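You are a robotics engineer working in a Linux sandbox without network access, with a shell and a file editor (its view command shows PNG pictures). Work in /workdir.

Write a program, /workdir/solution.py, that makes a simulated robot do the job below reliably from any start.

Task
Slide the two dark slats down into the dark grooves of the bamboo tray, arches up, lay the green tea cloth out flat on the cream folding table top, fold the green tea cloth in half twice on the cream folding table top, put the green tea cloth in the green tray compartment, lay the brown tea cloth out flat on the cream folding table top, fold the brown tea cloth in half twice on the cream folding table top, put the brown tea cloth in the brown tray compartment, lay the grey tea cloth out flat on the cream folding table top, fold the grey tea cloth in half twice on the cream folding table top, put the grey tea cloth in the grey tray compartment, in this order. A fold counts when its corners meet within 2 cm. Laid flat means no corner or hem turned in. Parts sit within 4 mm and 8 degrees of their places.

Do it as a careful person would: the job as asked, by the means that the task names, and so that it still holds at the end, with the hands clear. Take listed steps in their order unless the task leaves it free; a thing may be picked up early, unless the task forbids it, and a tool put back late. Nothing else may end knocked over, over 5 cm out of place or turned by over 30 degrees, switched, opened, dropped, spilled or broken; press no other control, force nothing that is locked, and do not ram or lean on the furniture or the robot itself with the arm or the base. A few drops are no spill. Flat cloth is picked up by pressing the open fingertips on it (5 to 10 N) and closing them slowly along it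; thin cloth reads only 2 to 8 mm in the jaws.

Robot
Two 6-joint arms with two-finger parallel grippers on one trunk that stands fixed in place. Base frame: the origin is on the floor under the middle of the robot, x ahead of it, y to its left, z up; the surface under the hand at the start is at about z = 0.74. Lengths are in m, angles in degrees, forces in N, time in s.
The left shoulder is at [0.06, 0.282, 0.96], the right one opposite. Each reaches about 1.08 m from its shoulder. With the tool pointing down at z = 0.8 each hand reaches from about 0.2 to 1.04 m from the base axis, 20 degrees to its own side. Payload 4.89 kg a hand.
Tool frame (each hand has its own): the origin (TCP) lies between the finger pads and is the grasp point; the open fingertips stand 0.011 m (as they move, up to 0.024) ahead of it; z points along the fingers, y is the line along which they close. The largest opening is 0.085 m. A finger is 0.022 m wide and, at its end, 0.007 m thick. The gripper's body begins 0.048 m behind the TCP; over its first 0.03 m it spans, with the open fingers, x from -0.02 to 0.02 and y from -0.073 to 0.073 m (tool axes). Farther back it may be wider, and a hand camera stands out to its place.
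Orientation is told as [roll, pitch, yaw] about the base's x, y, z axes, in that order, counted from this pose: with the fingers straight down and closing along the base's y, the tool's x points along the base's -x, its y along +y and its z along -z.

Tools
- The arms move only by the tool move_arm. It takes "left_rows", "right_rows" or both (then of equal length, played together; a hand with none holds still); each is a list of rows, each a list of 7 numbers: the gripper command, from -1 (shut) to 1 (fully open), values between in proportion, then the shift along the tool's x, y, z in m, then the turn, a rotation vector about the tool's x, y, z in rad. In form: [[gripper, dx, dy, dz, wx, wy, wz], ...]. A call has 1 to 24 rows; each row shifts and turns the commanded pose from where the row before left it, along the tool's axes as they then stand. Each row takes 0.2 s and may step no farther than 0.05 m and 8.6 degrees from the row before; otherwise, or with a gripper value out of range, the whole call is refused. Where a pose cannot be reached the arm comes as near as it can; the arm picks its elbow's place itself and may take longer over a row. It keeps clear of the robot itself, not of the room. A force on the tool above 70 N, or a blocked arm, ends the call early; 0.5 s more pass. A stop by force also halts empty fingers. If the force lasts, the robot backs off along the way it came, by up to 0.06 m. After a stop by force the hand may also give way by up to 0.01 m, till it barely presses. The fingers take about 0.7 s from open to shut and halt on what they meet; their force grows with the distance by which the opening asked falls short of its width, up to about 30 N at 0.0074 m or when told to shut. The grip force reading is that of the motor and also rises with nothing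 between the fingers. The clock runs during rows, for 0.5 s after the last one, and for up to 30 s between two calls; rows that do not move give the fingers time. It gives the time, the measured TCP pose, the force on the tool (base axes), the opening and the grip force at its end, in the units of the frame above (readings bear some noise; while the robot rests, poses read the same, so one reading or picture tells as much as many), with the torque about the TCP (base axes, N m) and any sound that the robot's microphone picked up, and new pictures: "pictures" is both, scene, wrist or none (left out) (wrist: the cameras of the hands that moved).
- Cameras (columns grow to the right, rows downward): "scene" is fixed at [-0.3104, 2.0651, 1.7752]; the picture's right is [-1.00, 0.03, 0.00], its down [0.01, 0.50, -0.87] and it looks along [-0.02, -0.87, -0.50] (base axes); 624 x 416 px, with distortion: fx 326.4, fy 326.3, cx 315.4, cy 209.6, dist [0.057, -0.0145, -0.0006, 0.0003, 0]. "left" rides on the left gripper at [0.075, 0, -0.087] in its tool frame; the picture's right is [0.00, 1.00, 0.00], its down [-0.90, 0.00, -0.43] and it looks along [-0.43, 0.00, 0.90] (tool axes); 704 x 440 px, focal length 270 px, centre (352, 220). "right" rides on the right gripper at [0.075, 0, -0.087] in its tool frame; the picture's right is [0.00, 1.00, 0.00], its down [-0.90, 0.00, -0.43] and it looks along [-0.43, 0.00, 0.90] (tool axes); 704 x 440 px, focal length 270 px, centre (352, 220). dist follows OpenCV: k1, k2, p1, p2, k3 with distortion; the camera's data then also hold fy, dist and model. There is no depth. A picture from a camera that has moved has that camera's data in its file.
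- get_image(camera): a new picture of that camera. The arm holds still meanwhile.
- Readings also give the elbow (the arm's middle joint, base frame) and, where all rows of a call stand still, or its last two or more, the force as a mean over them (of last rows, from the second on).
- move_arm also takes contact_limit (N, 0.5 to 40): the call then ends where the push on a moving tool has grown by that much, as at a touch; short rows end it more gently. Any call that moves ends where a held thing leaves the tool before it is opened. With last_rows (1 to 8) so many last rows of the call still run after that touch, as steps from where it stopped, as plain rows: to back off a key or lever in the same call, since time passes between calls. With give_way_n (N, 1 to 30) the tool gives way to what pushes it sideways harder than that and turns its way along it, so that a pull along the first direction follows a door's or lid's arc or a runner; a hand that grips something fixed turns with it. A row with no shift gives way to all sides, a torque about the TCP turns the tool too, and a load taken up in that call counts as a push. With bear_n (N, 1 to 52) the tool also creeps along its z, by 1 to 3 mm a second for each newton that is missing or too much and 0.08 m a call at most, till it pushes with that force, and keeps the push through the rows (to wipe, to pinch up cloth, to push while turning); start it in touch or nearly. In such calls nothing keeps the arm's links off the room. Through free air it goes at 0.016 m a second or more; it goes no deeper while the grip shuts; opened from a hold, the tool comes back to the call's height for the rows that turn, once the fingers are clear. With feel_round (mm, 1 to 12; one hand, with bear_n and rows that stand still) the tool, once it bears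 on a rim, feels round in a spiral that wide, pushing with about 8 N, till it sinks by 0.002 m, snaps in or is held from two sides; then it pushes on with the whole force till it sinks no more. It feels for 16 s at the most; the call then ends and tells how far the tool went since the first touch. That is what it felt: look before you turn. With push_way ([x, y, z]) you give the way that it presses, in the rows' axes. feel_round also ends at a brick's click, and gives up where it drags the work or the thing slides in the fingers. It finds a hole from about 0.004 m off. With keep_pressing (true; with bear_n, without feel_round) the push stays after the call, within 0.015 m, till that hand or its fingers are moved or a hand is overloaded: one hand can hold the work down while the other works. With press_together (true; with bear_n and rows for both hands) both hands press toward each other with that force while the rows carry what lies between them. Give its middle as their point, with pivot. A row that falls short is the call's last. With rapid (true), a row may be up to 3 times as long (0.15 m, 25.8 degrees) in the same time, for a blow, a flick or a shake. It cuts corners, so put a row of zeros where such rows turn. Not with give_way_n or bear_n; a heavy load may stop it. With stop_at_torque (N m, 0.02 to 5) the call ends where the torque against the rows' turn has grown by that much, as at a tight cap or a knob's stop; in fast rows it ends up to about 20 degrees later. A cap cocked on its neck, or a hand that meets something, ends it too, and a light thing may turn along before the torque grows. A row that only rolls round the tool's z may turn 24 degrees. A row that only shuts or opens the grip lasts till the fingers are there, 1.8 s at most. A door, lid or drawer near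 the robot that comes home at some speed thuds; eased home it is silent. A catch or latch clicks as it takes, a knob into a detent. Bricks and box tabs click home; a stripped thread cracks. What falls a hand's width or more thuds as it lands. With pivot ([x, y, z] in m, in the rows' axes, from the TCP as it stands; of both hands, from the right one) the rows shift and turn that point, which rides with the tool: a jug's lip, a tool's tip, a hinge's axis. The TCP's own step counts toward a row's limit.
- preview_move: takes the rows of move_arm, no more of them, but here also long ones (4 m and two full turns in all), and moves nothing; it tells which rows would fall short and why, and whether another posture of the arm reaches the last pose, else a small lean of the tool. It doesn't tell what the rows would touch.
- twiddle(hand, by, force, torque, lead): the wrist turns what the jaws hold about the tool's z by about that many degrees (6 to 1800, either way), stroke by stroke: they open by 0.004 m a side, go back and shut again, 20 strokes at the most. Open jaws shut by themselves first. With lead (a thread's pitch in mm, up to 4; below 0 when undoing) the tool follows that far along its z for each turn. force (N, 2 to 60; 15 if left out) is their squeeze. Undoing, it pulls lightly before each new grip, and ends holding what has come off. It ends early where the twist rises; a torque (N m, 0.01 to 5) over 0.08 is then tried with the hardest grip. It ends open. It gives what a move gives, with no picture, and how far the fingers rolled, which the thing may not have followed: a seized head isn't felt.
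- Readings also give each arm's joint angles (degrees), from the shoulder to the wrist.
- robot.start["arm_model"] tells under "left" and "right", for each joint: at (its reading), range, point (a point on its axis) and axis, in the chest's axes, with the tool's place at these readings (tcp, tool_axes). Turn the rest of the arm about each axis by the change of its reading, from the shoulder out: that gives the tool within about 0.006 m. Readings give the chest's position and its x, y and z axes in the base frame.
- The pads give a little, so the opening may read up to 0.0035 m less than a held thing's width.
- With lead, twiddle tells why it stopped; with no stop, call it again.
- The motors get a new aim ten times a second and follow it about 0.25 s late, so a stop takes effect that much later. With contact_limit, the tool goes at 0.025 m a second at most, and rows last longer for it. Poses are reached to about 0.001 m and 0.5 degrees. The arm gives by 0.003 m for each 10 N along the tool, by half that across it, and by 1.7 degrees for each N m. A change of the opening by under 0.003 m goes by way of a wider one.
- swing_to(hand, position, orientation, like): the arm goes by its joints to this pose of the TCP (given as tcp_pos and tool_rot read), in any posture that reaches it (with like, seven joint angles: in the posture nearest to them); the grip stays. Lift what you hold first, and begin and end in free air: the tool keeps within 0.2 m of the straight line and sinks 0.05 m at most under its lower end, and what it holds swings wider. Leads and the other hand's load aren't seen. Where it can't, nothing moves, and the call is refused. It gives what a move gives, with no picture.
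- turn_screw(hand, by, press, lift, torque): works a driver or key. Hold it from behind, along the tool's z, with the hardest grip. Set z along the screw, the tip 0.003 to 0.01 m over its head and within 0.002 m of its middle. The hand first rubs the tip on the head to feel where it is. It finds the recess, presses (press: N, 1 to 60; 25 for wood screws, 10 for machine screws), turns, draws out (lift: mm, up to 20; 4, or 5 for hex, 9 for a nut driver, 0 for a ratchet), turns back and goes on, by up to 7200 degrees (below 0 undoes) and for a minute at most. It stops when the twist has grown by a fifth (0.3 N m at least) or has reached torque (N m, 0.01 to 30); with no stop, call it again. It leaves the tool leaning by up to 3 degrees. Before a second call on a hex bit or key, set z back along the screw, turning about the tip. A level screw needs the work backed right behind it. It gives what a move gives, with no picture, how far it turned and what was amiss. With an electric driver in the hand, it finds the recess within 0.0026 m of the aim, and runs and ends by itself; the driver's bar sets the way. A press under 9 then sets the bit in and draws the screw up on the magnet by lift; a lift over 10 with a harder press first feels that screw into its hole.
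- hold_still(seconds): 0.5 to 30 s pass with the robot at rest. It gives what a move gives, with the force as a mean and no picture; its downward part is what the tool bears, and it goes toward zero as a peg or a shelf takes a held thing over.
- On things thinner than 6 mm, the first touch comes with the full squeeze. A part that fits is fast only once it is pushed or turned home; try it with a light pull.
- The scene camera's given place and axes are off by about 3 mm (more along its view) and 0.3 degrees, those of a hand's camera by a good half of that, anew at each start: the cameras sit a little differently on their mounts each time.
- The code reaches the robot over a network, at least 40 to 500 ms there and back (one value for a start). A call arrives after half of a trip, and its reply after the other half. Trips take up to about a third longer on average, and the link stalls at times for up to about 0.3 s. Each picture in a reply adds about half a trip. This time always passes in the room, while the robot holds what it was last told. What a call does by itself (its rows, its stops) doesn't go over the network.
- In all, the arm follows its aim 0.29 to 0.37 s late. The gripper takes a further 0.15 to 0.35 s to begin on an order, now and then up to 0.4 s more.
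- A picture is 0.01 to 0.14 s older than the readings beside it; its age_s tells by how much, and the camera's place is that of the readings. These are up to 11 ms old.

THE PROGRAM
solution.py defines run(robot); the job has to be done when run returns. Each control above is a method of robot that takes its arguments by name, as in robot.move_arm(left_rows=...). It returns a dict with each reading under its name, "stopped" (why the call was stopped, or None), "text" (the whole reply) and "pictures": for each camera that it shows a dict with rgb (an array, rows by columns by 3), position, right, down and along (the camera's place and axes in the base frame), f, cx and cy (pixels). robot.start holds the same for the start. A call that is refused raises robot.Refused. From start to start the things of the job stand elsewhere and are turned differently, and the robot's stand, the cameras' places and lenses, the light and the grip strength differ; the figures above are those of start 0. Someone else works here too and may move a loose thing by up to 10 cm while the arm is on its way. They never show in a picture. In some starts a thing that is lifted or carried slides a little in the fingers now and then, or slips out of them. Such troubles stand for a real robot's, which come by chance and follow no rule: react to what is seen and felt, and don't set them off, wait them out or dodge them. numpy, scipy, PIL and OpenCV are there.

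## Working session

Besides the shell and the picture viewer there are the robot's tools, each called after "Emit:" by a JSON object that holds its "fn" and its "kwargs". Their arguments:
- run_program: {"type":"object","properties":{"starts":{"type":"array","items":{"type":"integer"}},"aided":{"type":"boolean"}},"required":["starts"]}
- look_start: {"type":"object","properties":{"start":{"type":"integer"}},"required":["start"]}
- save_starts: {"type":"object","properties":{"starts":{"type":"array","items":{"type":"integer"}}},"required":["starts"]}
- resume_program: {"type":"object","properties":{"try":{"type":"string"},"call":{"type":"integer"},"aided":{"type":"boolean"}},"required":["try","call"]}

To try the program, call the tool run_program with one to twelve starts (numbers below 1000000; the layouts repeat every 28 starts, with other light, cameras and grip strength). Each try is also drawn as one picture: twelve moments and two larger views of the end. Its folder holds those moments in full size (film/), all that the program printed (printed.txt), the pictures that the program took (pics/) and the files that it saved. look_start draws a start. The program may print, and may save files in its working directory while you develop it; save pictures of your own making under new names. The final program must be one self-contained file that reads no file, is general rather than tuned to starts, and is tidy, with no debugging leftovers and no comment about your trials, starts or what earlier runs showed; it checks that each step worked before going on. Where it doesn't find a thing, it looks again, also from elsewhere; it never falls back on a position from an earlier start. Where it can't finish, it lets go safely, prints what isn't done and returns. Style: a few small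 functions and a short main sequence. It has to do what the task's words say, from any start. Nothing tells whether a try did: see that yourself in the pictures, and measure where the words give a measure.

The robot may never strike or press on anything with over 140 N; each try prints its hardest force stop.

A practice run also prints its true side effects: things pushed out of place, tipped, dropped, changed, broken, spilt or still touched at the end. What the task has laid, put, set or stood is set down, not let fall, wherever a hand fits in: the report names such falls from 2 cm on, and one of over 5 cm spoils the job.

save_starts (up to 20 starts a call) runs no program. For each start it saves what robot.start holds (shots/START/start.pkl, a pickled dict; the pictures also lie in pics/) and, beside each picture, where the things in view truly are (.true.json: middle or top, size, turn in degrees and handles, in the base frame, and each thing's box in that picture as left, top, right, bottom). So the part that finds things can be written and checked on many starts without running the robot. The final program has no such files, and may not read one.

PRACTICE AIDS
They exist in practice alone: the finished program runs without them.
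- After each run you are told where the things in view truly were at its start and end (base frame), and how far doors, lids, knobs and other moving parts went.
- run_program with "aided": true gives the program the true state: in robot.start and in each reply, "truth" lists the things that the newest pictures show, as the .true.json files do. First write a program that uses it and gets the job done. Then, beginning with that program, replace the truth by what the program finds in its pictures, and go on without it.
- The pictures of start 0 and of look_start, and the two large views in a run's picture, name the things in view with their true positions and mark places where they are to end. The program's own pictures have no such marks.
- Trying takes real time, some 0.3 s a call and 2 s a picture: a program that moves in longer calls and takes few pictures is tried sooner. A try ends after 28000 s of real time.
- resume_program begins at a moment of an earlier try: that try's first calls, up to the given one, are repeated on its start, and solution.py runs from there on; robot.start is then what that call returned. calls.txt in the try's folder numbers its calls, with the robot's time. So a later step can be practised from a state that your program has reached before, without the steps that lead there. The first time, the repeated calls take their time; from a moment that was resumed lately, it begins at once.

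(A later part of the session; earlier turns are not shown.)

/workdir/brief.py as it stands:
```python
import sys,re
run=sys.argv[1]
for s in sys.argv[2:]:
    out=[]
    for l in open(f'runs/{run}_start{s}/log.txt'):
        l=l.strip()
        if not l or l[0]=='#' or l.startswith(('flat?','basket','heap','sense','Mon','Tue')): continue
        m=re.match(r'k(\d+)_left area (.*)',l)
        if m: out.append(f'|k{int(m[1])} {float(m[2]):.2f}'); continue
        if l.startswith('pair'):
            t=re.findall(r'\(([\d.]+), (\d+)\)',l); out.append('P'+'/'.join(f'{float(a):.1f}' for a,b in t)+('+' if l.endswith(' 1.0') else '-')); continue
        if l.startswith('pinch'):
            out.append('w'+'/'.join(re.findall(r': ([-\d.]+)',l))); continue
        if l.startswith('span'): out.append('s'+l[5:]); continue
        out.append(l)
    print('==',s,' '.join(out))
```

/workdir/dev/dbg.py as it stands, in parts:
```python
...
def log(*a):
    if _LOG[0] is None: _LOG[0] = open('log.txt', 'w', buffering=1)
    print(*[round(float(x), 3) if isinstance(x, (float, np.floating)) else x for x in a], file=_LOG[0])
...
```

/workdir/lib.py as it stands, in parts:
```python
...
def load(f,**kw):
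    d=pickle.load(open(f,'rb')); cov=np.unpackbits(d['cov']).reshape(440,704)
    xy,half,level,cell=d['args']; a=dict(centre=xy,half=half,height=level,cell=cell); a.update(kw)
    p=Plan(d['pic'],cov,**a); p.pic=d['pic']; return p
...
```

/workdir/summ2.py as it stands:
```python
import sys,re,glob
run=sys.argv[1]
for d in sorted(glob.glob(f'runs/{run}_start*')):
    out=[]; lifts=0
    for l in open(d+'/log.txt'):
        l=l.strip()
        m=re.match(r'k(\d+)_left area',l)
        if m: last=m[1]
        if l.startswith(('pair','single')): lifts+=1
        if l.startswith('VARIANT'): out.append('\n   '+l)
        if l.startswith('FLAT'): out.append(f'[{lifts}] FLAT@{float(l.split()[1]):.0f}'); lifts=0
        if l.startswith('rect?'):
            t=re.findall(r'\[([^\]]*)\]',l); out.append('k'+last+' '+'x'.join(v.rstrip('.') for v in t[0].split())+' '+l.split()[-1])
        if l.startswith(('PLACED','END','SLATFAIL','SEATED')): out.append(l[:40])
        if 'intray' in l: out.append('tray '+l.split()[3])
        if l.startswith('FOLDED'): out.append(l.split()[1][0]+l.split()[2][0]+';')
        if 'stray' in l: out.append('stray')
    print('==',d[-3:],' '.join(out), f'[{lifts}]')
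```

Emit:
{"fn": "run_program", "kwargs": {"starts": [237,238,239,240,241,242,243,244,245,246,247,248], "aided": true}}

```text
start 237: the program ran to its end; ended at 827 s after 340 calls; force stops 0; side effects: none; picture: runs/021_start237/film.png
truly, at the start (base frame, m): bamboo tray middle [0.644, -0.241, 0.756], turned -136.0 degrees; dark slat middle [0.419, 0.003, 0.765], turned -135.0 degrees; dark slat middle [0.447, -0.025, 0.765], turned -135.0 degrees; green tea cloth middle [0.78, 0.086, 0.758]; cream folding table top top [0.992, 0.152, 0.74], turned -135.0 degrees; green tray compartment top [0.528, -0.124, 0.747], turned -136.0 degrees; brown tea cloth middle [0.886, -0.053, 0.758]; brown tray compartment top [0.644, -0.241, 0.747], turned -136.0 degrees; grey tea cloth middle [0.993, -0.184, 0.761]; grey tray compartment top [0.759, -0.359, 0.747], turned -136.0 degrees
truly, at the end (base frame, m): bamboo tray middle [0.644, -0.241, 0.756], turned -136.0 degrees; dark slat middle [0.419, 0.003, 0.765], turned -135.0 degrees; dark slat middle [0.447, -0.025, 0.765], turned -135.0 degrees; green tea cloth middle [0.706, 0.083, 0.743]; cream folding table top top [0.992, 0.152, 0.74], turned -135.0 degrees; green tray compartment top [0.528, -0.124, 0.747], turned -136.0 degrees; brown tea cloth middle [1.008, 0.252, 0.758]; brown tray compartment top [0.644, -0.241, 0.747], turned -136.0 degrees; grey tea cloth middle [1.128, 0.133, 0.761]; grey tray compartment top [0.759, -0.359, 0.747], turned -136.0 degrees
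Cap()

start 238: the program ran to its end; ended at 809 s after 361 calls; force stops 0; side effects: none; picture: runs/021_start238/film.png
truly, at the start (base frame, m): bamboo tray middle [0.615, -0.123, 0.756], turned -135.0 degrees; dark slat middle [0.383, 0.109, 0.765], turned -135.0 degrees; dark slat middle [0.412, 0.081, 0.765], turned -135.0 degrees; green tea cloth middle [0.601, 0.172, 0.758]; cream folding table top top [0.957, 0.258, 0.74], turned -135.0 degrees; green tray compartment top [0.499, -0.006, 0.747], turned -135.0 degrees; brown tea cloth middle [0.731, 0.056, 0.758]; brown tray compartment top [0.615, -0.123, 0.747], turned -135.0 degrees; grey tea cloth middle [0.861, -0.052, 0.761]; grey tray compartment top [0.732, -0.24, 0.747], turned -135.0 degrees; narrow basket middle [0.729, 0.062, 0.757], turned -131.0 degrees
truly, at the end (base frame, m): bamboo tray middle [0.615, -0.123, 0.756], turned -135.0 degrees; dark slat middle [0.383, 0.109, 0.765], turned -135.0 degrees; dark slat middle [0.412, 0.081, 0.765], turned -135.0 degrees; green tea cloth middle [0.499, -0.003, 0.756]; cream folding table top top [0.957, 0.258, 0.74], turned -135.0 degrees; green tray compartment top [0.499, -0.006, 0.747], turned -135.0 degrees; brown tea cloth middle [0.637, -0.105, 0.76]; brown tray compartment top [0.615, -0.123, 0.747], turned -135.0 degrees; grey tea cloth middle [0.66, 0.215, 0.75]; grey tray compartment top [0.732, -0.24, 0.747], turned -135.0 degrees
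Cap()

start 239: the program ran to its end; ended at 806 s after 389 calls; force stops 0; side effects: none; picture: runs/021_start239/film.png
truly, at the start (base frame, m): bamboo tray middle [0.651, -0.229, 0.756], turned -135.0 degrees; dark slat middle [0.419, 0.003, 0.765], turned -135.0 degrees; dark slat middle [0.447, -0.025, 0.765], turned -135.0 degrees; green tea cloth middle [0.615, 0.066, 0.758]; cream folding table top top [0.992, 0.152, 0.74], turned -135.0 degrees; green tray compartment top [0.534, -0.112, 0.747], turned -135.0 degrees; brown tea cloth middle [0.739, -0.056, 0.758]; brown tray compartment top [0.651, -0.229, 0.747], turned -135.0 degrees; grey tea cloth middle [0.864, -0.171, 0.761]; grey tray compartment top [0.767, -0.346, 0.747], turned -135.0 degrees; narrow basket middle [0.737, -0.05, 0.757], turned -134.0 degrees
truly, at the end (base frame, m): bamboo tray middle [0.651, -0.229, 0.756], turned -135.0 degrees; dark slat middle [0.419, 0.003, 0.765], turned -135.0 degrees; dark slat middle [0.447, -0.025, 0.765], turned -135.0 degrees; green tea cloth middle [0.569, -0.086, 0.761]; cream folding table top top [0.992, 0.152, 0.74], turned -135.0 degrees; green tray compartment top [0.534, -0.112, 0.747], turned -135.0 degrees; brown tea cloth middle [0.679, -0.204, 0.762]; brown tray compartment top [0.651, -0.229, 0.747], turned -135.0 degrees; grey tea cloth middle [0.716, 0.091, 0.743]; grey tray compartment top [0.767, -0.346, 0.747], turned -135.0 degrees
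Cap()

start 240: the program ran to its end; ended at 740 s after 371 calls; force stops 0; side effects: none; picture: runs/021_start240/film.png
truly, at the start (base frame, m): bamboo tray middle [0.651, -0.229, 0.756], turned -135.0 degrees; dark slat middle [0.395, 0.024, 0.761], turned -135.0 degrees; dark slat middle [0.447, -0.025, 0.765], turned -135.0 degrees; green tea cloth middle [0.629, 0.079, 0.758]; cream folding table top top [0.992, 0.152, 0.74], turned -135.0 degrees; green tray compartment top [0.534, -0.112, 0.747], turned -135.0 degrees; brown tea cloth middle [0.772, -0.021, 0.758]; brown tray compartment top [0.651, -0.229, 0.747], turned -135.0 degrees; grey tea cloth middle [0.914, -0.113, 0.761]; grey tray compartment top [0.767, -0.346, 0.747], turned -135.0 degrees; narrow basket middle [0.769, -0.015, 0.757], turned -124.0 degrees
truly, at the end (base frame, m): bamboo tray middle [0.651, -0.229, 0.756], turned -135.0 degrees; dark slat middle [0.395, 0.024, 0.761], turned -135.0 degrees; dark slat middle [0.447, -0.025, 0.765], turned -135.0 degrees; green tea cloth middle [0.536, -0.111, 0.754]; cream folding table top top [0.992, 0.152, 0.74], turned -135.0 degrees; green tray compartment top [0.534, -0.112, 0.747], turned -135.0 degrees; brown tea cloth middle [0.659, -0.225, 0.753]; brown tray compartment top [0.651, -0.229, 0.747], turned -135.0 degrees; grey tea cloth middle [1.134, 0.147, 0.761]; grey tray compartment top [0.767, -0.346, 0.747], turned -135.0 degrees; narrow basket middle [1.009, 0.268, 0.757], turned -134.0 degrees

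start 241: the program ran to its end; ended at 845 s after 410 calls; force stops 0; side effects: none; picture: runs/021_start241/film.png
truly, at the start (base frame, m): bamboo tray middle [0.657, -0.244, 0.756], turned -134.0 degrees; dark slat middle [0.413, 0.036, 0.761], turned -138.0 degrees; dark slat middle [0.447, -0.025, 0.765], turned -135.0 degrees; green tea cloth middle [0.695, 0.068, 0.758]; cream folding table top top [0.992, 0.152, 0.74], turned -135.0 degrees; green tray compartment top [0.538, -0.13, 0.747], turned -134.0 degrees; brown tea cloth middle [0.832, -0.04, 0.758]; brown tray compartment top [0.657, -0.244, 0.747], turned -134.0 degrees; grey tea cloth middle [0.968, -0.14, 0.761]; grey tray compartment top [0.775, -0.359, 0.747], turned -134.0 degrees
truly, at the end (base frame, m): bamboo tray middle [0.657, -0.244, 0.756], turned -134.0 degrees; dark slat middle [0.413, 0.036, 0.761], turned -138.0 degrees; dark slat middle [0.447, -0.025, 0.765], turned -135.0 degrees; green tea cloth middle [0.54, -0.124, 0.755]; cream folding table top top [0.992, 0.152, 0.74], turned -135.0 degrees; green tray compartment top [0.538, -0.13, 0.747], turned -134.0 degrees; brown tea cloth middle [0.666, -0.243, 0.754]; brown tray compartment top [0.657, -0.244, 0.747], turned -134.0 degrees; grey tea cloth middle [0.783, -0.355, 0.753]; grey tray compartment top [0.775, -0.359, 0.747], turned -134.0 degrees; narrow basket middle [1.008, 0.263, 0.757], turned -135.0 degrees

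start 242: the program ran to its end; ended at 816 s after 407 calls; force stops 0; side effects: tc green is still touched; picture: runs/021_start242/film.png
truly, at the start (base frame, m): bamboo tray middle [0.615, -0.194, 0.756], turned -135.0 degrees; dark slat middle [0.383, 0.038, 0.765], turned -135.0 degrees; dark slat middle [0.412, 0.01, 0.765], turned -135.0 degrees; green tea cloth middle [0.651, 0.194, 0.758]; cream folding table top top [0.957, 0.188, 0.74], turned -135.0 degrees; green tray compartment top [0.499, -0.077, 0.747], turned -135.0 degrees; brown tea cloth middle [0.78, 0.077, 0.758]; brown tray compartment top [0.615, -0.194, 0.747], turned -135.0 degrees; grey tea cloth middle [0.909, -0.033, 0.761]; grey tray compartment top [0.732, -0.31, 0.747], turned -135.0 degrees; narrow basket middle [0.778, 0.083, 0.757], turned -132.0 degrees
truly, at the end (base frame, m): bamboo tray middle [0.615, -0.194, 0.756], turned -135.0 degrees; dark slat middle [0.383, 0.038, 0.765], turned -135.0 degrees; dark slat middle [0.412, 0.01, 0.765], turned -135.0 degrees; green tea cloth middle [0.541, 0.148, 0.996]; cream folding table top top [0.957, 0.188, 0.74], turned -135.0 degrees; green tray compartment top [0.499, -0.077, 0.747], turned -135.0 degrees; brown tea cloth middle [0.98, 0.301, 0.758]; brown tray compartment top [0.615, -0.194, 0.747], turned -135.0 degrees; grey tea cloth middle [1.102, 0.183, 0.761]; grey tray compartment top [0.732, -0.31, 0.747], turned -135.0 degrees
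Cap()

start 243: the program ran to its end; ended at 743 s after 380 calls; force stops 0; side effects: none; picture: runs/021_start243/film.png
truly, at the start (base frame, m): bamboo tray middle [0.651, -0.229, 0.756], turned -135.0 degrees; dark slat middle [0.401, 0.018, 0.761], turned -137.0 degrees; dark slat middle [0.451, -0.022, 0.765], turned -135.0 degrees; green tea cloth middle [0.763, 0.074, 0.758]; cream folding table top top [0.992, 0.152, 0.74], turned -135.0 degrees; green tray compartment top [0.534, -0.112, 0.747], turned -135.0 degrees; brown tea cloth middle [0.853, -0.075, 0.758]; brown tray compartment top [0.651, -0.229, 0.747], turned -135.0 degrees; grey tea cloth middle [0.944, -0.217, 0.761]; grey tray compartment top [0.767, -0.346, 0.747], turned -135.0 degrees
truly, at the end (base frame, m): bamboo tray middle [0.651, -0.229, 0.756], turned -135.0 degrees; dark slat middle [0.401, 0.018, 0.761], turned -137.0 degrees; dark slat middle [0.451, -0.022, 0.765], turned -135.0 degrees; green tea cloth middle [0.539, -0.107, 0.753]; cream folding table top top [0.992, 0.152, 0.74], turned -135.0 degrees; green tray compartment top [0.534, -0.112, 0.747], turned -135.0 degrees; brown tea cloth middle [0.654, -0.219, 0.754]; brown tray compartment top [0.651, -0.229, 0.747], turned -135.0 degrees; grey tea cloth middle [0.774, -0.347, 0.754]; grey tray compartment top [0.767, -0.346, 0.747], turned -135.0 degrees; narrow basket middle [1.018, 0.271, 0.757], turned -135.0 degrees

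start 244: the program ran to its end; ended at 886 s after 458 calls; force stops 0; side effects: none; picture: runs/021_start244/film.png
truly, at the start (base frame, m): bamboo tray middle [0.564, -0.157, 0.756], turned -134.0 degrees; dark slat middle [0.348, 0.074, 0.765], turned -135.0 degrees; dark slat middle [0.376, 0.045, 0.765], turned -135.0 degrees; green tea cloth middle [0.595, 0.225, 0.758]; cream folding table top top [0.922, 0.223, 0.74], turned -135.0 degrees; green tray compartment top [0.445, -0.043, 0.747], turned -134.0 degrees; brown tea cloth middle [0.699, 0.085, 0.758]; brown tray compartment top [0.564, -0.157, 0.747], turned -134.0 degrees; grey tea cloth middle [0.804, -0.048, 0.761]; grey tray compartment top [0.684, -0.271, 0.747], turned -134.0 degrees; narrow basket middle [0.698, 0.091, 0.757], turned -143.0 degrees
truly, at the end (base frame, m): bamboo tray middle [0.564, -0.157, 0.756], turned -134.0 degrees; dark slat middle [0.348, 0.074, 0.765], turned -135.0 degrees; dark slat middle [0.376, 0.045, 0.765], turned -135.0 degrees; green tea cloth middle [0.449, -0.039, 0.754]; cream folding table top top [0.922, 0.223, 0.74], turned -135.0 degrees; green tray compartment top [0.445, -0.043, 0.747], turned -134.0 degrees; brown tea cloth middle [0.53, -0.19, 0.763]; brown tray compartment top [0.564, -0.157, 0.747], turned -134.0 degrees; grey tea cloth middle [0.715, -0.256, 0.761]; grey tray compartment top [0.684, -0.271, 0.747], turned -134.0 degrees; narrow basket middle [0.934, 0.324, 0.757], turned -135.0 degrees

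start 245: the program ran to its end; ended at 809 s after 417 calls; force stops 0; side effects: none; picture: runs/021_start245/film.png
truly, at the start (base frame, m): bamboo tray middle [0.591, -0.176, 0.756], turned -135.0 degrees; dark slat middle [0.348, 0.074, 0.765], turned -135.0 degrees; dark slat middle [0.392, 0.016, 0.761], turned -139.0 degrees; green tea cloth middle [0.629, 0.249, 0.758]; cream folding table top top [0.922, 0.223, 0.74], turned -135.0 degrees; green tray compartment top [0.474, -0.06, 0.747], turned -135.0 degrees; brown tea cloth middle [0.728, 0.105, 0.758]; brown tray compartment top [0.591, -0.176, 0.747], turned -135.0 degrees; grey tea cloth middle [0.827, -0.031, 0.761]; grey tray compartment top [0.708, -0.292, 0.747], turned -135.0 degrees; narrow basket middle [0.727, 0.111, 0.757], turned -145.0 degrees
truly, at the end (base frame, m): bamboo tray middle [0.591, -0.177, 0.756], turned -135.0 degrees; dark slat middle [0.348, 0.074, 0.765], turned -135.0 degrees; dark slat middle [0.392, 0.016, 0.761], turned -139.0 degrees; green tea cloth middle [0.474, -0.056, 0.756]; cream folding table top top [0.922, 0.223, 0.74], turned -135.0 degrees; green tray compartment top [0.473, -0.061, 0.747], turned -135.0 degrees; brown tea cloth middle [0.621, -0.157, 0.762]; brown tray compartment top [0.591, -0.177, 0.747], turned -135.0 degrees; grey tea cloth middle [0.548, 0.176, 0.75]; grey tray compartment top [0.708, -0.293, 0.747], turned -135.0 degrees; narrow basket middle [0.938, 0.331, 0.757], turned -135.0 degrees
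Trouble("the tray's compartments are not to be seen")

start 246: the program ran to its end; ended at 829 s after 364 calls; force stops 0; side effects: none; picture: runs/021_start246/film.png
truly, at the start (base frame, m): bamboo tray middle [0.632, -0.222, 0.756], turned -134.0 degrees; dark slat middle [0.419, 0.003, 0.765], turned -135.0 degrees; dark slat middle [0.447, -0.025, 0.765], turned -135.0 degrees; green tea cloth middle [0.706, 0.098, 0.758]; cream folding table top top [0.992, 0.152, 0.74], turned -135.0 degrees; green tray compartment top [0.515, -0.107, 0.747], turned -134.0 degrees; brown tea cloth middle [0.836, -0.018, 0.758]; brown tray compartment top [0.632, -0.222, 0.747], turned -134.0 degrees; grey tea cloth middle [0.966, -0.127, 0.761]; grey tray compartment top [0.75, -0.338, 0.747], turned -134.0 degrees; narrow basket middle [0.834, -0.013, 0.757], turned -131.0 degrees
truly, at the end (base frame, m): bamboo tray middle [0.632, -0.222, 0.756], turned -134.0 degrees; dark slat middle [0.419, 0.003, 0.765], turned -135.0 degrees; dark slat middle [0.447, -0.025, 0.765], turned -135.0 degrees; green tea cloth middle [0.525, -0.092, 0.754]; cream folding table top top [0.992, 0.152, 0.74], turned -135.0 degrees; green tray compartment top [0.515, -0.107, 0.747], turned -134.0 degrees; brown tea cloth middle [0.634, -0.223, 0.754]; brown tray compartment top [0.632, -0.222, 0.747], turned -134.0 degrees; grey tea cloth middle [0.7, 0.086, 0.743]; grey tray compartment top [0.75, -0.338, 0.747], turned -134.0 degrees
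Cap()

start 247: the program ran to its end; ended at 820 s after 345 calls; force stops 0; side effects: none; picture: runs/021_start247/film.png
truly, at the start (base frame, m): bamboo tray middle [0.663, -0.25, 0.756], turned -134.0 degrees; dark slat middle [0.419, 0.003, 0.765], turned -135.0 degrees; dark slat middle [0.447, -0.025, 0.765], turned -135.0 degrees; green tea cloth middle [0.683, 0.051, 0.758]; cream folding table top top [0.992, 0.152, 0.74], turned -135.0 degrees; green tray compartment top [0.544, -0.136, 0.747], turned -134.0 degrees; brown tea cloth middle [0.811, -0.067, 0.758]; brown tray compartment top [0.663, -0.25, 0.747], turned -134.0 degrees; grey tea cloth middle [0.939, -0.178, 0.761]; grey tray compartment top [0.782, -0.364, 0.747], turned -134.0 degrees
truly, at the end (base frame, m): bamboo tray middle [0.663, -0.25, 0.756], turned -134.0 degrees; dark slat middle [0.419, 0.003, 0.765], turned -135.0 degrees; dark slat middle [0.447, -0.025, 0.765], turned -135.0 degrees; green tea cloth middle [0.544, -0.123, 0.757]; cream folding table top top [0.992, 0.152, 0.74], turned -135.0 degrees; green tray compartment top [0.544, -0.136, 0.747], turned -134.0 degrees; brown tea cloth middle [0.661, -0.241, 0.754]; brown tray compartment top [0.663, -0.25, 0.747], turned -134.0 degrees; grey tea cloth middle [0.701, 0.081, 0.743]; grey tray compartment top [0.782, -0.364, 0.747], turned -134.0 degrees
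Cap()

start 248: the program ran to its end; ended at 692 s after 367 calls; force stops 0; side effects: none; picture: runs/021_start248/film.png
truly, at the start (base frame, m): bamboo tray middle [0.592, -0.178, 0.756], turned -136.0 degrees; dark slat middle [0.342, 0.101, 0.761], turned -136.0 degrees; dark slat middle [0.376, 0.045, 0.765], turned -135.0 degrees; green tea cloth middle [0.623, 0.129, 0.758]; cream folding table top top [0.922, 0.223, 0.74], turned -135.0 degrees; green tray compartment top [0.478, -0.059, 0.747], turned -136.0 degrees; brown tea cloth middle [0.745, 0.004, 0.758]; brown tray compartment top [0.592, -0.178, 0.747], turned -136.0 degrees; grey tea cloth middle [0.867, -0.113, 0.761]; grey tray compartment top [0.707, -0.297, 0.747], turned -136.0 degrees; narrow basket middle [0.743, 0.01, 0.757], turned -135.0 degrees
truly, at the end (base frame, m): bamboo tray middle [0.592, -0.178, 0.756], turned -136.0 degrees; dark slat middle [0.342, 0.101, 0.761], turned -136.0 degrees; dark slat middle [0.376, 0.045, 0.765], turned -135.0 degrees; green tea cloth middle [0.487, -0.054, 0.752]; cream folding table top top [0.922, 0.223, 0.74], turned -135.0 degrees; green tray compartment top [0.478, -0.059, 0.747], turned -136.0 degrees; brown tea cloth middle [0.642, -0.144, 0.761]; brown tray compartment top [0.592, -0.178, 0.747], turned -136.0 degrees; grey tea cloth middle [0.716, -0.302, 0.755]; grey tray compartment top [0.707, -0.297, 0.747], turned -136.0 degrees; narrow basket middle [0.944, 0.338, 0.757], turned -135.0 degrees
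```

```bash
cd /workdir; python3 summ2.py 021;  python3 - <<E
import glob,re
for d in sorted(glob.glob('runs/021_start*')):
    L=open(d+'/log.txt').read().split('\n'); st=None; out=[]
    for l in L:
        if l.startswith('VARIANT'): v=l[8:9]
        if l.startswith('FLAT'): st=[]; 
        if st is not None and l.startswith('pinch'): st.append('/'.join(re.findall(r': ([-\d.]+)',l)))
        if st is not None and 'lower' in l: st.append(l.split('lower ')[-1])
        m=re.match(r'(k\d+)_left area',l)
        if m: last=m[1]
        if l.startswith('FOLDED'): print(d[-3:],last,v,*st); st=None
E
rm -f v/a.jpg; python3 zoom.py v/a.jpg 7 0.1 274 $(python3 lst.py 021 0 24 v=0 square) $(python3 lst.py 021 0 24 v=1 square) $(python3 lst.py 021 0 24 v=2 square); for v in 0 1 2; do python3 lst.py 021 0 24 v=$v square | sed 's/021_start//g'; done
```

```text
== 237 
   VARIANT 0 0 END Cap() [17]
== 238 
   VARIANT 1 0 [2] FLAT@151 k012 259x137 0.916 k022 159x176 0.736 TT; tray 0.482 PLACED 266.0 
   VARIANT 2 0 [3] FLAT@460 k037 261x137 0.913 k044 152x139 0.798 TT; tray 0.743 PLACED 573.5 
   VARIANT 0 0 END Cap() [5]
== 239 
   VARIANT 2 0 [3] FLAT@171 k014 252x129 0.932 k020 130x128 0.93 TT; tray 0.268 PLACED 266.8 
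   VARIANT 0 0 [3] FLAT@426 k033 253x130 0.923 k037 139x140 0.853 TT; tray 0.293 PLACED 517.5 
   VARIANT 1 0 END Cap() [6]
== 240 
   VARIANT 0 0 [9] FLAT@423 k026 254x126 0.906 k030 131x133 0.924 TT; tray 0.774 PLACED 513.0 
   VARIANT 1 0 [2] FLAT@642 k042 250x131 0.903 k052 141x135 0.904 TT; tray 0.843 PLACED 739.7 
   VARIANT 2 0 [0]
== 241 
   VARIANT 1 0 [3] FLAT@188 k014 256x129 0.92 k024 126x134 0.889 TT; tray 0.863 PLACED 290.4 
   VARIANT 2 0 [3] FLAT@461 k037 255x131 0.915 k043 141x128 0.854 TT; tray 0.844 PLACED 560.3 
   VARIANT 0 0 [3] FLAT@744 k057 254x131 0.926 k061 145x142 0.817 TT; tray 0.904 PLACED 844.9 [0]
== 242 
   VARIANT 2 0 END Cap() [21]
== 243 
   VARIANT 0 0 [2] FLAT@143 k013 257x129 0.914 k017 146x133 0.868 TT; tray 0.835 PLACED 236.6 
   VARIANT 1 0 [2] FLAT@368 k029 256x127 0.91 k039 138x130 0.912 TT; tray 0.86 PLACED 466.7 
   VARIANT 2 0 [3] FLAT@646 k054 255x129 0.939 k060 136x133 0.899 TT; tray 0.827 PLACED 743.1 [0]
== 244 
   VARIANT 1 0 [3] FLAT@167 k013 252x128 0.914 k023 139x145 0.855 TT; tray 0.852 PLACED 263.5 
   VARIANT 2 0 [2] FLAT@389 k035 250x131 0.908 k041 209x122 0.809 TT; tray 0.611 PLACED 481.7 
   VARIANT 0 0 [7] FLAT@768 k060 256x125 0.95 k064 135x130 0.874 TT; k068 138x135 0.845 tray 0.476 PLACED 886.3 [0]
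== 245 
   VARIANT 2 0 [3] FLAT@199 k016 256x127 0.912 k023 197x152 0.72 TT; tray 0.429 PLACED 296.9 
   VARIANT 0 0 [2] FLAT@429 k035 254x126 0.904 k039 126x131 0.944 TT; tray 0.501 PLACED 518.4 
   VARIANT 1 0 [4] FLAT@726 k055 259x128 0.897 k065 144x126 0.828 TT; END Trouble("the tray's compartments are [0]
== 246 
   VARIANT 0 0 [3] FLAT@209 k014 252x126 0.921 k018 129x131 0.9 TT; tray 0.694 PLACED 315.6 
   VARIANT 1 0 [3] FLAT@522 k032 251x126 0.929 k042 131x130 0.857 TT; tray 0.91 PLACED 640.0 
   VARIANT 2 0 END Cap() [3]
== 247 
   VARIANT 1 0 [4] FLAT@267 k016 253x128 0.929 k026 144x175 0.705 TT; tray 0.718 PLACED 388.3 
   VARIANT 2 0 [2] FLAT@542 k038 255x127 0.905 k044 177x136 0.76 TT; tray 0.847 PLACED 660.9 
   VARIANT 0 0 END Cap() [2]
== 248 
   VARIANT 2 0 [2] FLAT@150 k013 256x128 0.917 k019 136x140 0.89 TT; tray 0.893 PLACED 243.3 
   VARIANT 0 0 [2] FLAT@366 k031 254x128 0.925 k035 125x198 0.682 TT; tray 0.895 PLACED 442.0 
   VARIANT 1 0 [3] FLAT@596 k046 255x127 0.929 k056 132x159 0.785 TT; tray 0.701 PLACED 692.0 [0]
238 k022 1 2.3/2.5 2.0 [0.7 8.6] [-3.6 -2.1] [1.4 1.5]
238 k044 2 2.4/2.8 4.3/1.9 [-7.  15.6] [38.5 92.5] [23.6 87. ]
239 k020 2 2.8/2.3 5.3/2.2 [ 2.7 -9.2] [-0.1  0.7] none
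239 k037 0 2.4/2.5 3.2
240 k030 0 1.9/2.3 3.0
240 k052 1 1.9/2.1 4.7 [ 8.4 12.7] [-0.1  0.1] [-1.5 -4.1]
241 k024 1 2.9/2.8 4.2 [ 8.3 -9.9] [1.3 0.8] [-4.3 -4.1]
241 k043 2 3.0/2.7 3.4/2.8 [5.6 0. ] [29.5 93.9] [38.6 90.4]
241 k061 0 2.7/2.6 4.5
243 k017 0 3.0/2.0 2.7
243 k039 1 2.3/2.3 2.5 [-21.2   4.2] [0.8 0.7] [-1.4 -2.9]
243 k060 2 2.4/2.7 8.5/2.1 [ 1.5 -3.6] [-9.2  0.7] [-0.7  0.7]
244 k023 1 1.9/2.6 1.9 [-11.3  21.9] [-0.  0.] [0.7 2.1]
244 k041 2 2.0/2.3 2.8/1.9 [-5.7  3.6] [34.7 96.2] [24.1 90.5]
244 k064 0 2.3/2.5 3.6
245 k023 2 1.8/2.1 2.3/5.6 [-14.9  13.5] [2.8 0.7] none
245 k039 0 2.4/2.1 5.2
245 k065 1 2.3/2.6 7.8 [-12.8   4.4] [-0.1  0.1] [-0.1 -0.7]
246 k018 0 2.0/2.3 1.8
246 k042 1 2.5/2.1 2.1 [19.2 14.7] [2.1 0.7] [-1.5 -3.4]
247 k026 1 2.2/2.3 2.0 [ 6.4 -5.7] [ 0.  -0.7] [-1.4  1.4]
247 k044 2 1.9/1.8 2.4/3.2 [-9.9 10.6] [57.2 72.9] [29.6 87.7]
248 k019 2 2.8/2.3 2.8/3.4 [ 4.9 -0. ] [2.1 0.7] [-0.7  0.8]
248 k035 0 2.9/2.7 2.5
248 k056 1 2.8/2.7 1.9 [  8.3 -12.6] [ 40.7 -25.5] [ 18.9 -12. ]
239/k037 240/k030 241/k061 243/k017 244/k064 245/k039 246/k018 248/k035
238/k022 240/k052 241/k024 243/k039 244/k023 245/k065 246/k042 247/k026 248/k056
238/k044 239/k020 241/k043 243/k060 244/k041 245/k023 247/k044 248/k019
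```

View /workdir/v/a.jpg

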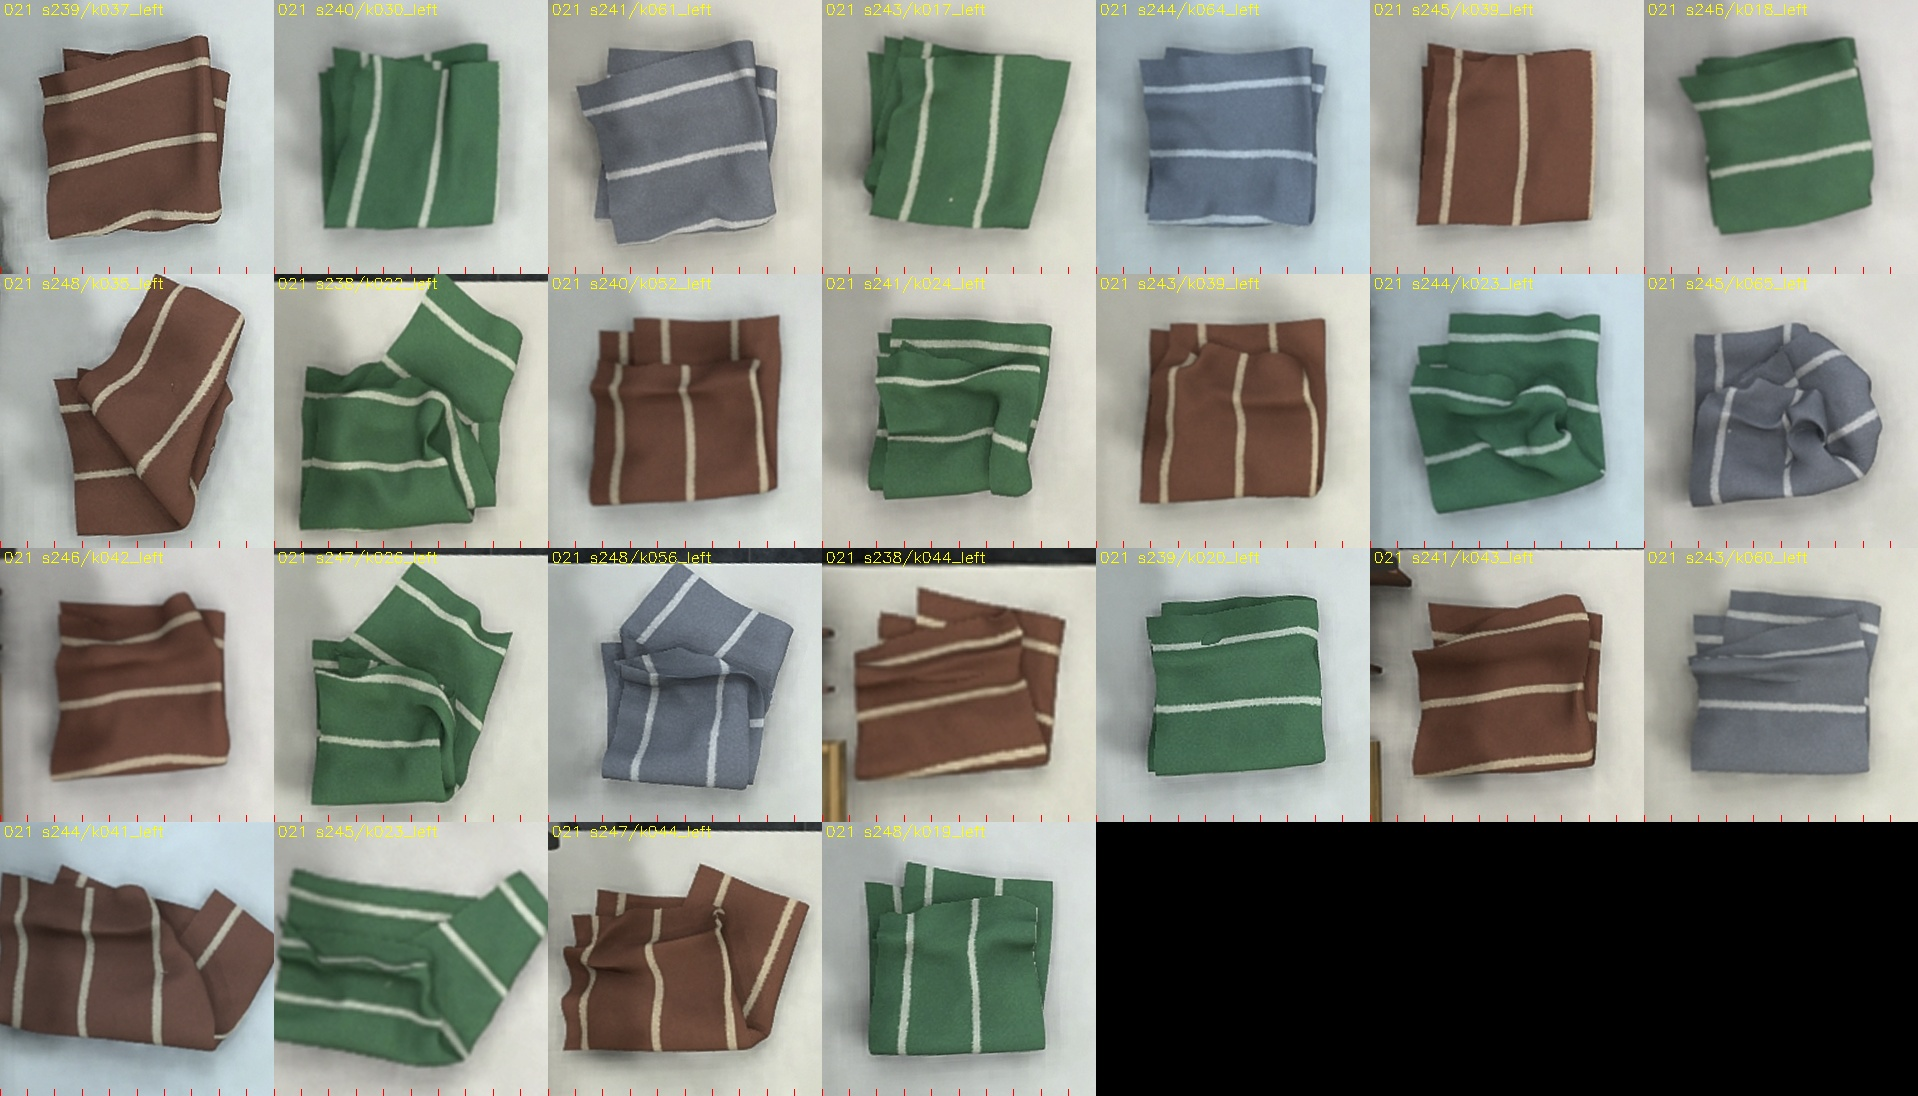

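```bash
cd /workdir; python3 - <<'E'
import pickle,glob,cv2,numpy as np,os
rows=[]
for s,k in ((239,37),(240,30),(241,61),(243,17),(244,64),(245,39),(246,18),(248,35)):
    row=[]
    for d in (-3,-2,1,2):
        f=glob.glob(f'runs/021_start{s}/k{k+d:03d}*.pkl')
        if not f or 'left' in f[0] or 'right' in f[0]: row.append(np.zeros((240,480,3),np.uint8)); continue
        im=pickle.load(open(f[0],'rb'))['pic']['rgb'].astype(float); im=255*np.clip(im*0.9/np.percentile(im,97),0,1)**0.75
        im=im[::-1,::-1,::-1].astype(np.uint8)
        im={-3:im[90:330,112:592],-2:cv2.resize(im[130:280,240:540],(480,240)),1:cv2.resize(im[160:330,180:520],(480,240)),2:cv2.resize(im[160:330,180:520],(480,240))}[d].copy()
        cv2.putText(im,f[0][14:-4],(3,14),0,0.5,(0,255,255),1); row.append(im)
    rows.append(np.hstack(row))
cv2.imwrite('v/a.jpg',np.vstack(rows))
E
```

```text
(no output)
```

View /workdir/v/a.jpg

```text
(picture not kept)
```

```bash
cd /workdir; rm -f v/a.jpg; python3 zoom.py v/b.jpg 5 0.15 384 $(python3 lst.py 021 0 24 v=0 strip) $(python3 lst.py 021 0 24 v=1 strip) $(python3 lst.py 021 0 24 v=2 strip); python3 - <<E
import cv2,numpy as np
im=cv2.imread('/workdir/v/b.jpg'); rows=[im[r*384+80:r*384+304] for r in range(im.shape[0]//384)]
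cv2.imwrite('/workdir/v/a.jpg',np.vstack(rows))
E
```

```text
(no output)
```

View /workdir/v/a.jpg

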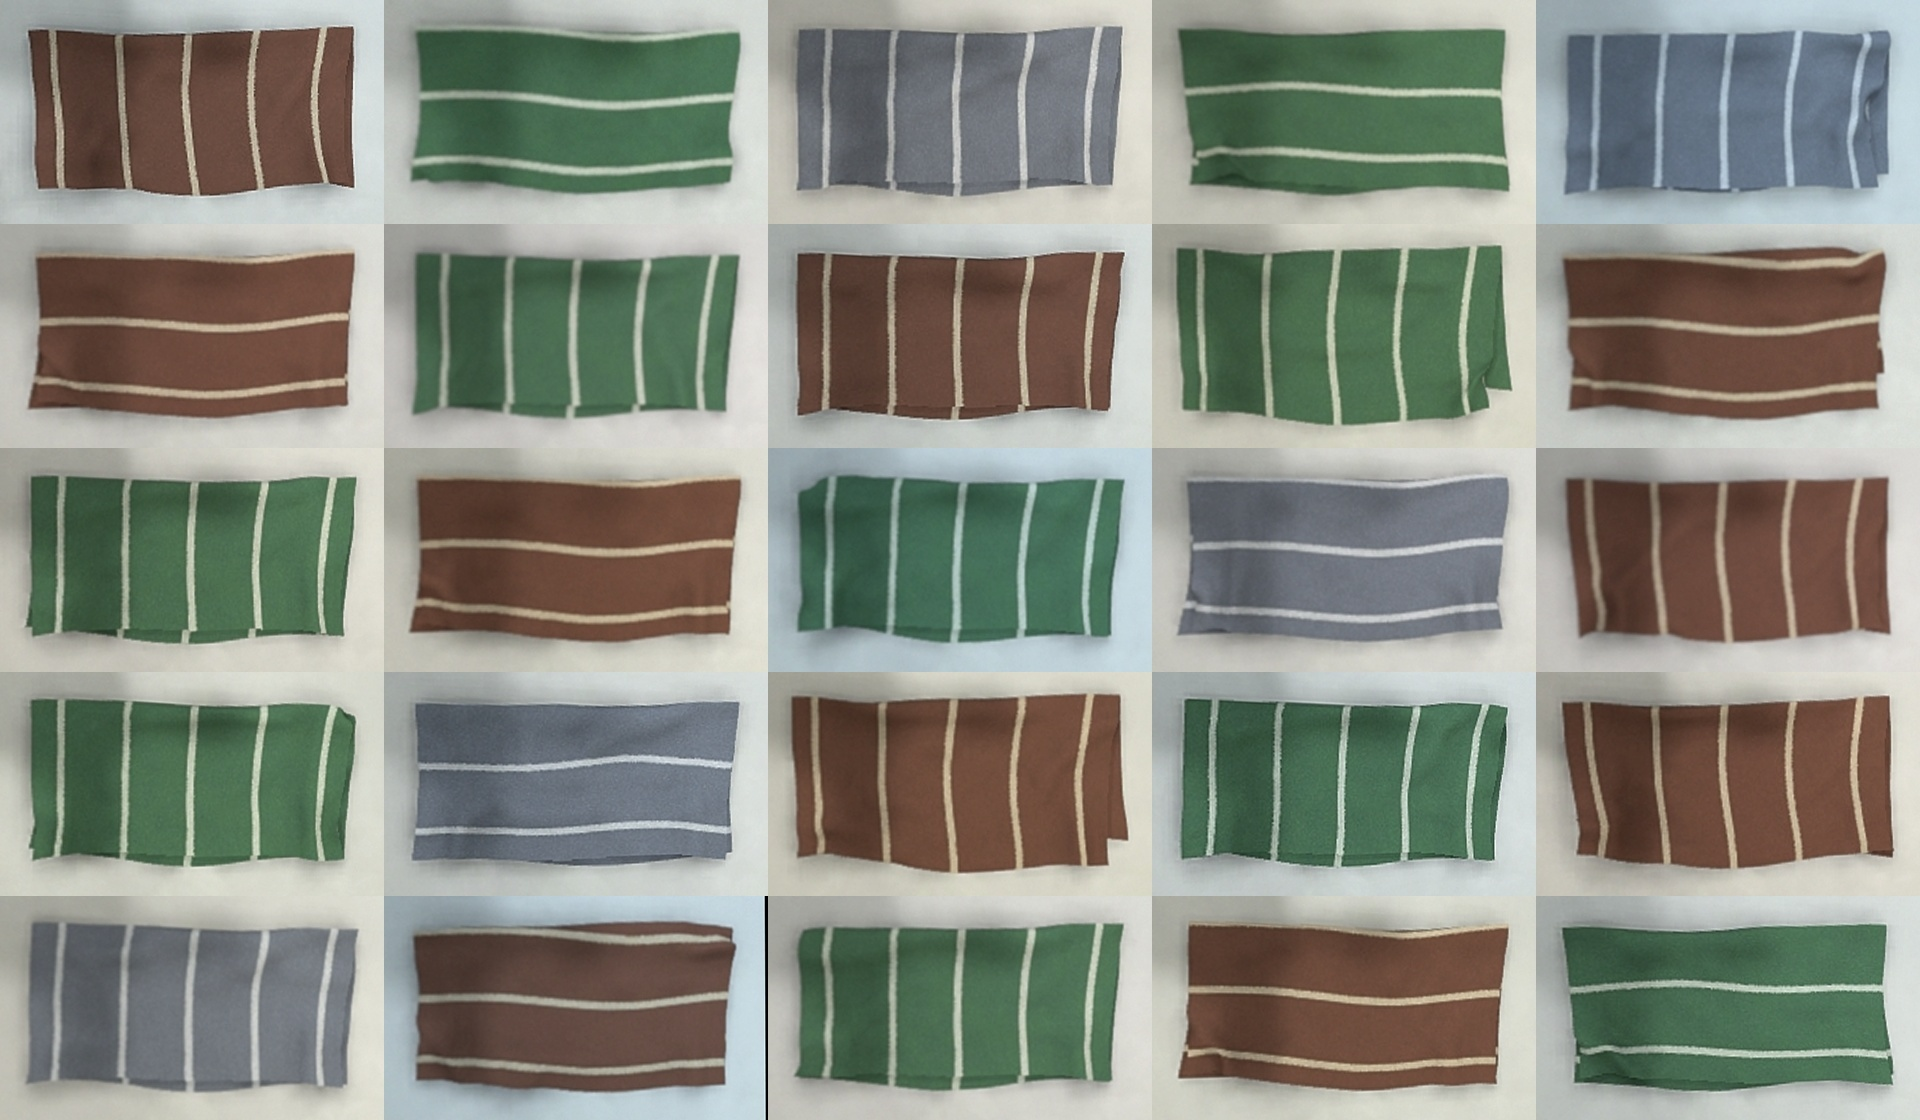

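```bash
cd /workdir; python3 brief.py 021 237 242 | sed 's/worth [0-9.]*//g'; python3 - <<E
import glob,re
for d in sorted(glob.glob('runs/021_start*')):
    L=open(d+'/log.txt').read().split('\n'); st=None
    for l in L:
        if l.startswith('VARIANT'): v=l[8:9]
        if l.startswith('FOLDED'): st=[]
        if st is not None and l.startswith('pinch'): st.append('/'.join(re.findall(r': ([-\d.]+)',l)))
        if st is not None and 'STOP' in l: st.append(l[-60:])
        if 'intray' in l and st is not None: print(d[-3:],v,*st,l); st=None
E
python3 - <<'E'
import glob,cv2,numpy as np
ims=[]
for s in (237,242):
    fs=sorted(glob.glob(f'/workdir/runs/021_start{s}/k*_left.jpg'))[:24]
    for f in fs:
        im=cv2.imread(f)[70:530,70:530]; im=cv2.resize(im,(240,240),interpolation=cv2.INTER_AREA); cv2.putText(im,f[-17:-9],(3,14),0,0.5,(0,255,255),1); ims.append(im)
    while len(ims)%8: ims.append(ims[0]*0)
cv2.imwrite('/workdir/v/a.jpg',np.vstack([np.hstack(ims[i:i+8]) for i in range(0,len(ims),8)]))
E
```

```text
== 237 k003_left basket [-0.182 -0.067] 37.924 [0.155 0.518] k004_left basket [-0.181 -0.067] 37.907 [0.154 0.518] k005_left basket [-0.265  0.068] 44.63 [0.153 0.52 ] VARIANT 0 0 k006_left basket [-0.265  0.068] 44.626 [0.154 0.52 ] k007_right fetch green 0.99 [0.069 0.095] w2.0 k008_left basket [0.119 0.067] 43.901 [0.154 0.516] |k9 0.69  P1.0/0.9+ w2.6/3.6 s0.191 |k10 0.76  P1.0/0.6- w2.3/3.1 s0.156 |k11 0.91 pull |k12 0.92  P0.5/1.0- w0.0/2.9 w2.7 s0.143 |k13 0.93 pull |k14 0.94 |k15 0.94  P0.5/1.0- w2.3/2.2 s0.144 |k16 0.81  P1.0/0.4- w2.6/2.6 s0.143 |k17 0.95 pull |k18 0.96  P1.0/1.0+ w2.7/2.5 s0.155 |k19 0.94 pull |k20 0.96  P1.0/0.8+ w2.4/2.2 s0.17 |k21 0.94 pull |k22 0.95  P1.0/0.8- w2.0/2.4 s0.169 |k23 0.94 pull |k24 0.95  P1.0/1.0- w2.0/2.4 s0.158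 |k25 0.93 pull |k26 0.95  P0.9/1.0- w0.3/2.4 w2.3 s0.156 |k27 0.95 pull |k28 0.95  P0.9/1.0- w1.6/2.6 s0.158 |k29 0.91 pull |k30 0.93  P0.8/1.0- w1.6/2.0 s0.16 |k31 0.92 pull |k32 0.94 |k33 0.93  P0.9/1.0+ w2.3/2.4 s0.156 |k34 0.94 pull |k35 0.95  P1.0/1.0+ w1.4/1.7 s0.162 |k36 0.86 pull |k37 0.94  P1.0/0.6- w2.6/2.5 s0.169 |k38 0.92 pull |k39 0.94  P1.0/1.0- w2.2/2.9 s0.159 |k40 0.93 pull |k41 0.94  P1.0/1.0+ w2.6/2.5 s0.167 |k42 0.89 END Cap()
== 242 k003_left basket [-0.179  0.051] 48.329 [0.155 0.519] k004_left basket [-0.179  0.051] 48.366 [0.155 0.519] k005_left basket [-0.265  0.065] 45.939 [0.155 0.519] VARIANT 2 0 k006_left basket [-0.265  0.065] 45.939 [0.155 0.519] k007_right fetch green 1.0 [0.069 0.098] w1.5 k008_left basket [0.122 0.066] 45.0 [0.155 0.519] |k9 0.52  P1.0/0.6- w3.2/3.1 s0.155 |k10 0.82  P0.8/1.0- w3.2/1.3 |k11 0.51 |k12 0.23  single right 0.566 w0.0 w0.0 w0.3 |k13 0.48 |k14 0.33  single right 0.669 w0.0 w0.1 w0.0 |k15 0.48 |k16 0.19  single right 0.016 w0.0 w0.4 w0.0 |k17 0.38 |k18 0.10  single right 0.192 w0.0 w0.1 w0.2 |k19 0.47 |k20 0.47  single right 0.001 w0.1 w0.0 w0.1 |k21 0.47 |k22 0.41  single right 0.303 w0.0 w0.3 w0.0 |k23 0.39 |k24 0.11  single right 0.981 w0.2 w0.1 w0.1 |k25 0.38 |k26 0.20  single right 0.015 w0.0 w0.1 w0.0 |k27 0.37 |k28 0.24  single right 0.25 w0.0 w0.0 w0.0 |k29 0.33  single right 0.248 w0.0 w0.2 w0.0 |k30 0.34  single right 0.516 w0.1 w0.2 w0.1 |k31 0.33 |k32 0.11  single right 0.344 w0.0 w0.1 w0.2 |k33 0.36 |k34 0.27  single right 0.008 w0.0 w0.0 w0.0 |k35 0.37 |k36 0.30  single right 0.02 w0.0 w0.0 w0.0 |k37 0.37 |k38 0.35  single right 0.275 w0.3 w0.0 w0.0 |k39 0.41 |k40 0.37  single right 0.047 w0.0 w0.0 w0.9 |k41 0.41 |k42 0.42  single right 0.052 w0.1 w0.1 w0.0 |k43 0.35 |k44 0.41  single right 0.001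 w0.1 w0.1 w0.1 |k45 0.36 |k46 0.30  single right 0.001 w0.0 w0.1 w0.1 |k47 0.39 |k48 0.31 END Cap()
238 1 4.5 k026_right intray 2304 0.482 1446
238 2 7.8 k048_right intray 2041 0.743 1571
239 2 9.3 k024_right intray 1661 0.268 3817
239 0 8.5 k041_right intray 1931 0.293 3165
240 0 2.5 k034_right intray 2128 0.774 0
240 1 3.2 k056_right intray 2374 0.843 0
241 1 6.1 k028_right intray 2071 0.863 0
241 2 10.4 k047_right intray 2050 0.844 0
241 0 3.8 k067_right intray 1193 0.904 0
243 0 3.2 k021_right intray 1701 0.835 0
243 1 8.1 k043_right intray 2095 0.86 0
243 2 3.3 k064_right intray 1281 0.827 0
244 1 3.1 k027_right intray 2288 0.852 0
244 2 6.8 k045_right intray 1144 0.611 0
244 0 1.8 2.6 k071_right intray 1751 0.476 1807
245 2 8.4 k027_right intray 1778 0.429 565
245 0 6.2 k043_right intray 2142 0.501 2293
246 0 2.5 k022_right intray 1627 0.694 0
246 1 3.5 k046_right intray 1946 0.91 0
247 1 5.0 k030_right intray 2056 0.718 1100
247 2 3.1 k048_right intray 2707 0.847 0
248 2 7.8 k023_right intray 1762 0.893 0
248 0 3.8 k037_right intray 1779 0.895 3297
248 1 4.0 k060_right intray 1439 0.701 0
```

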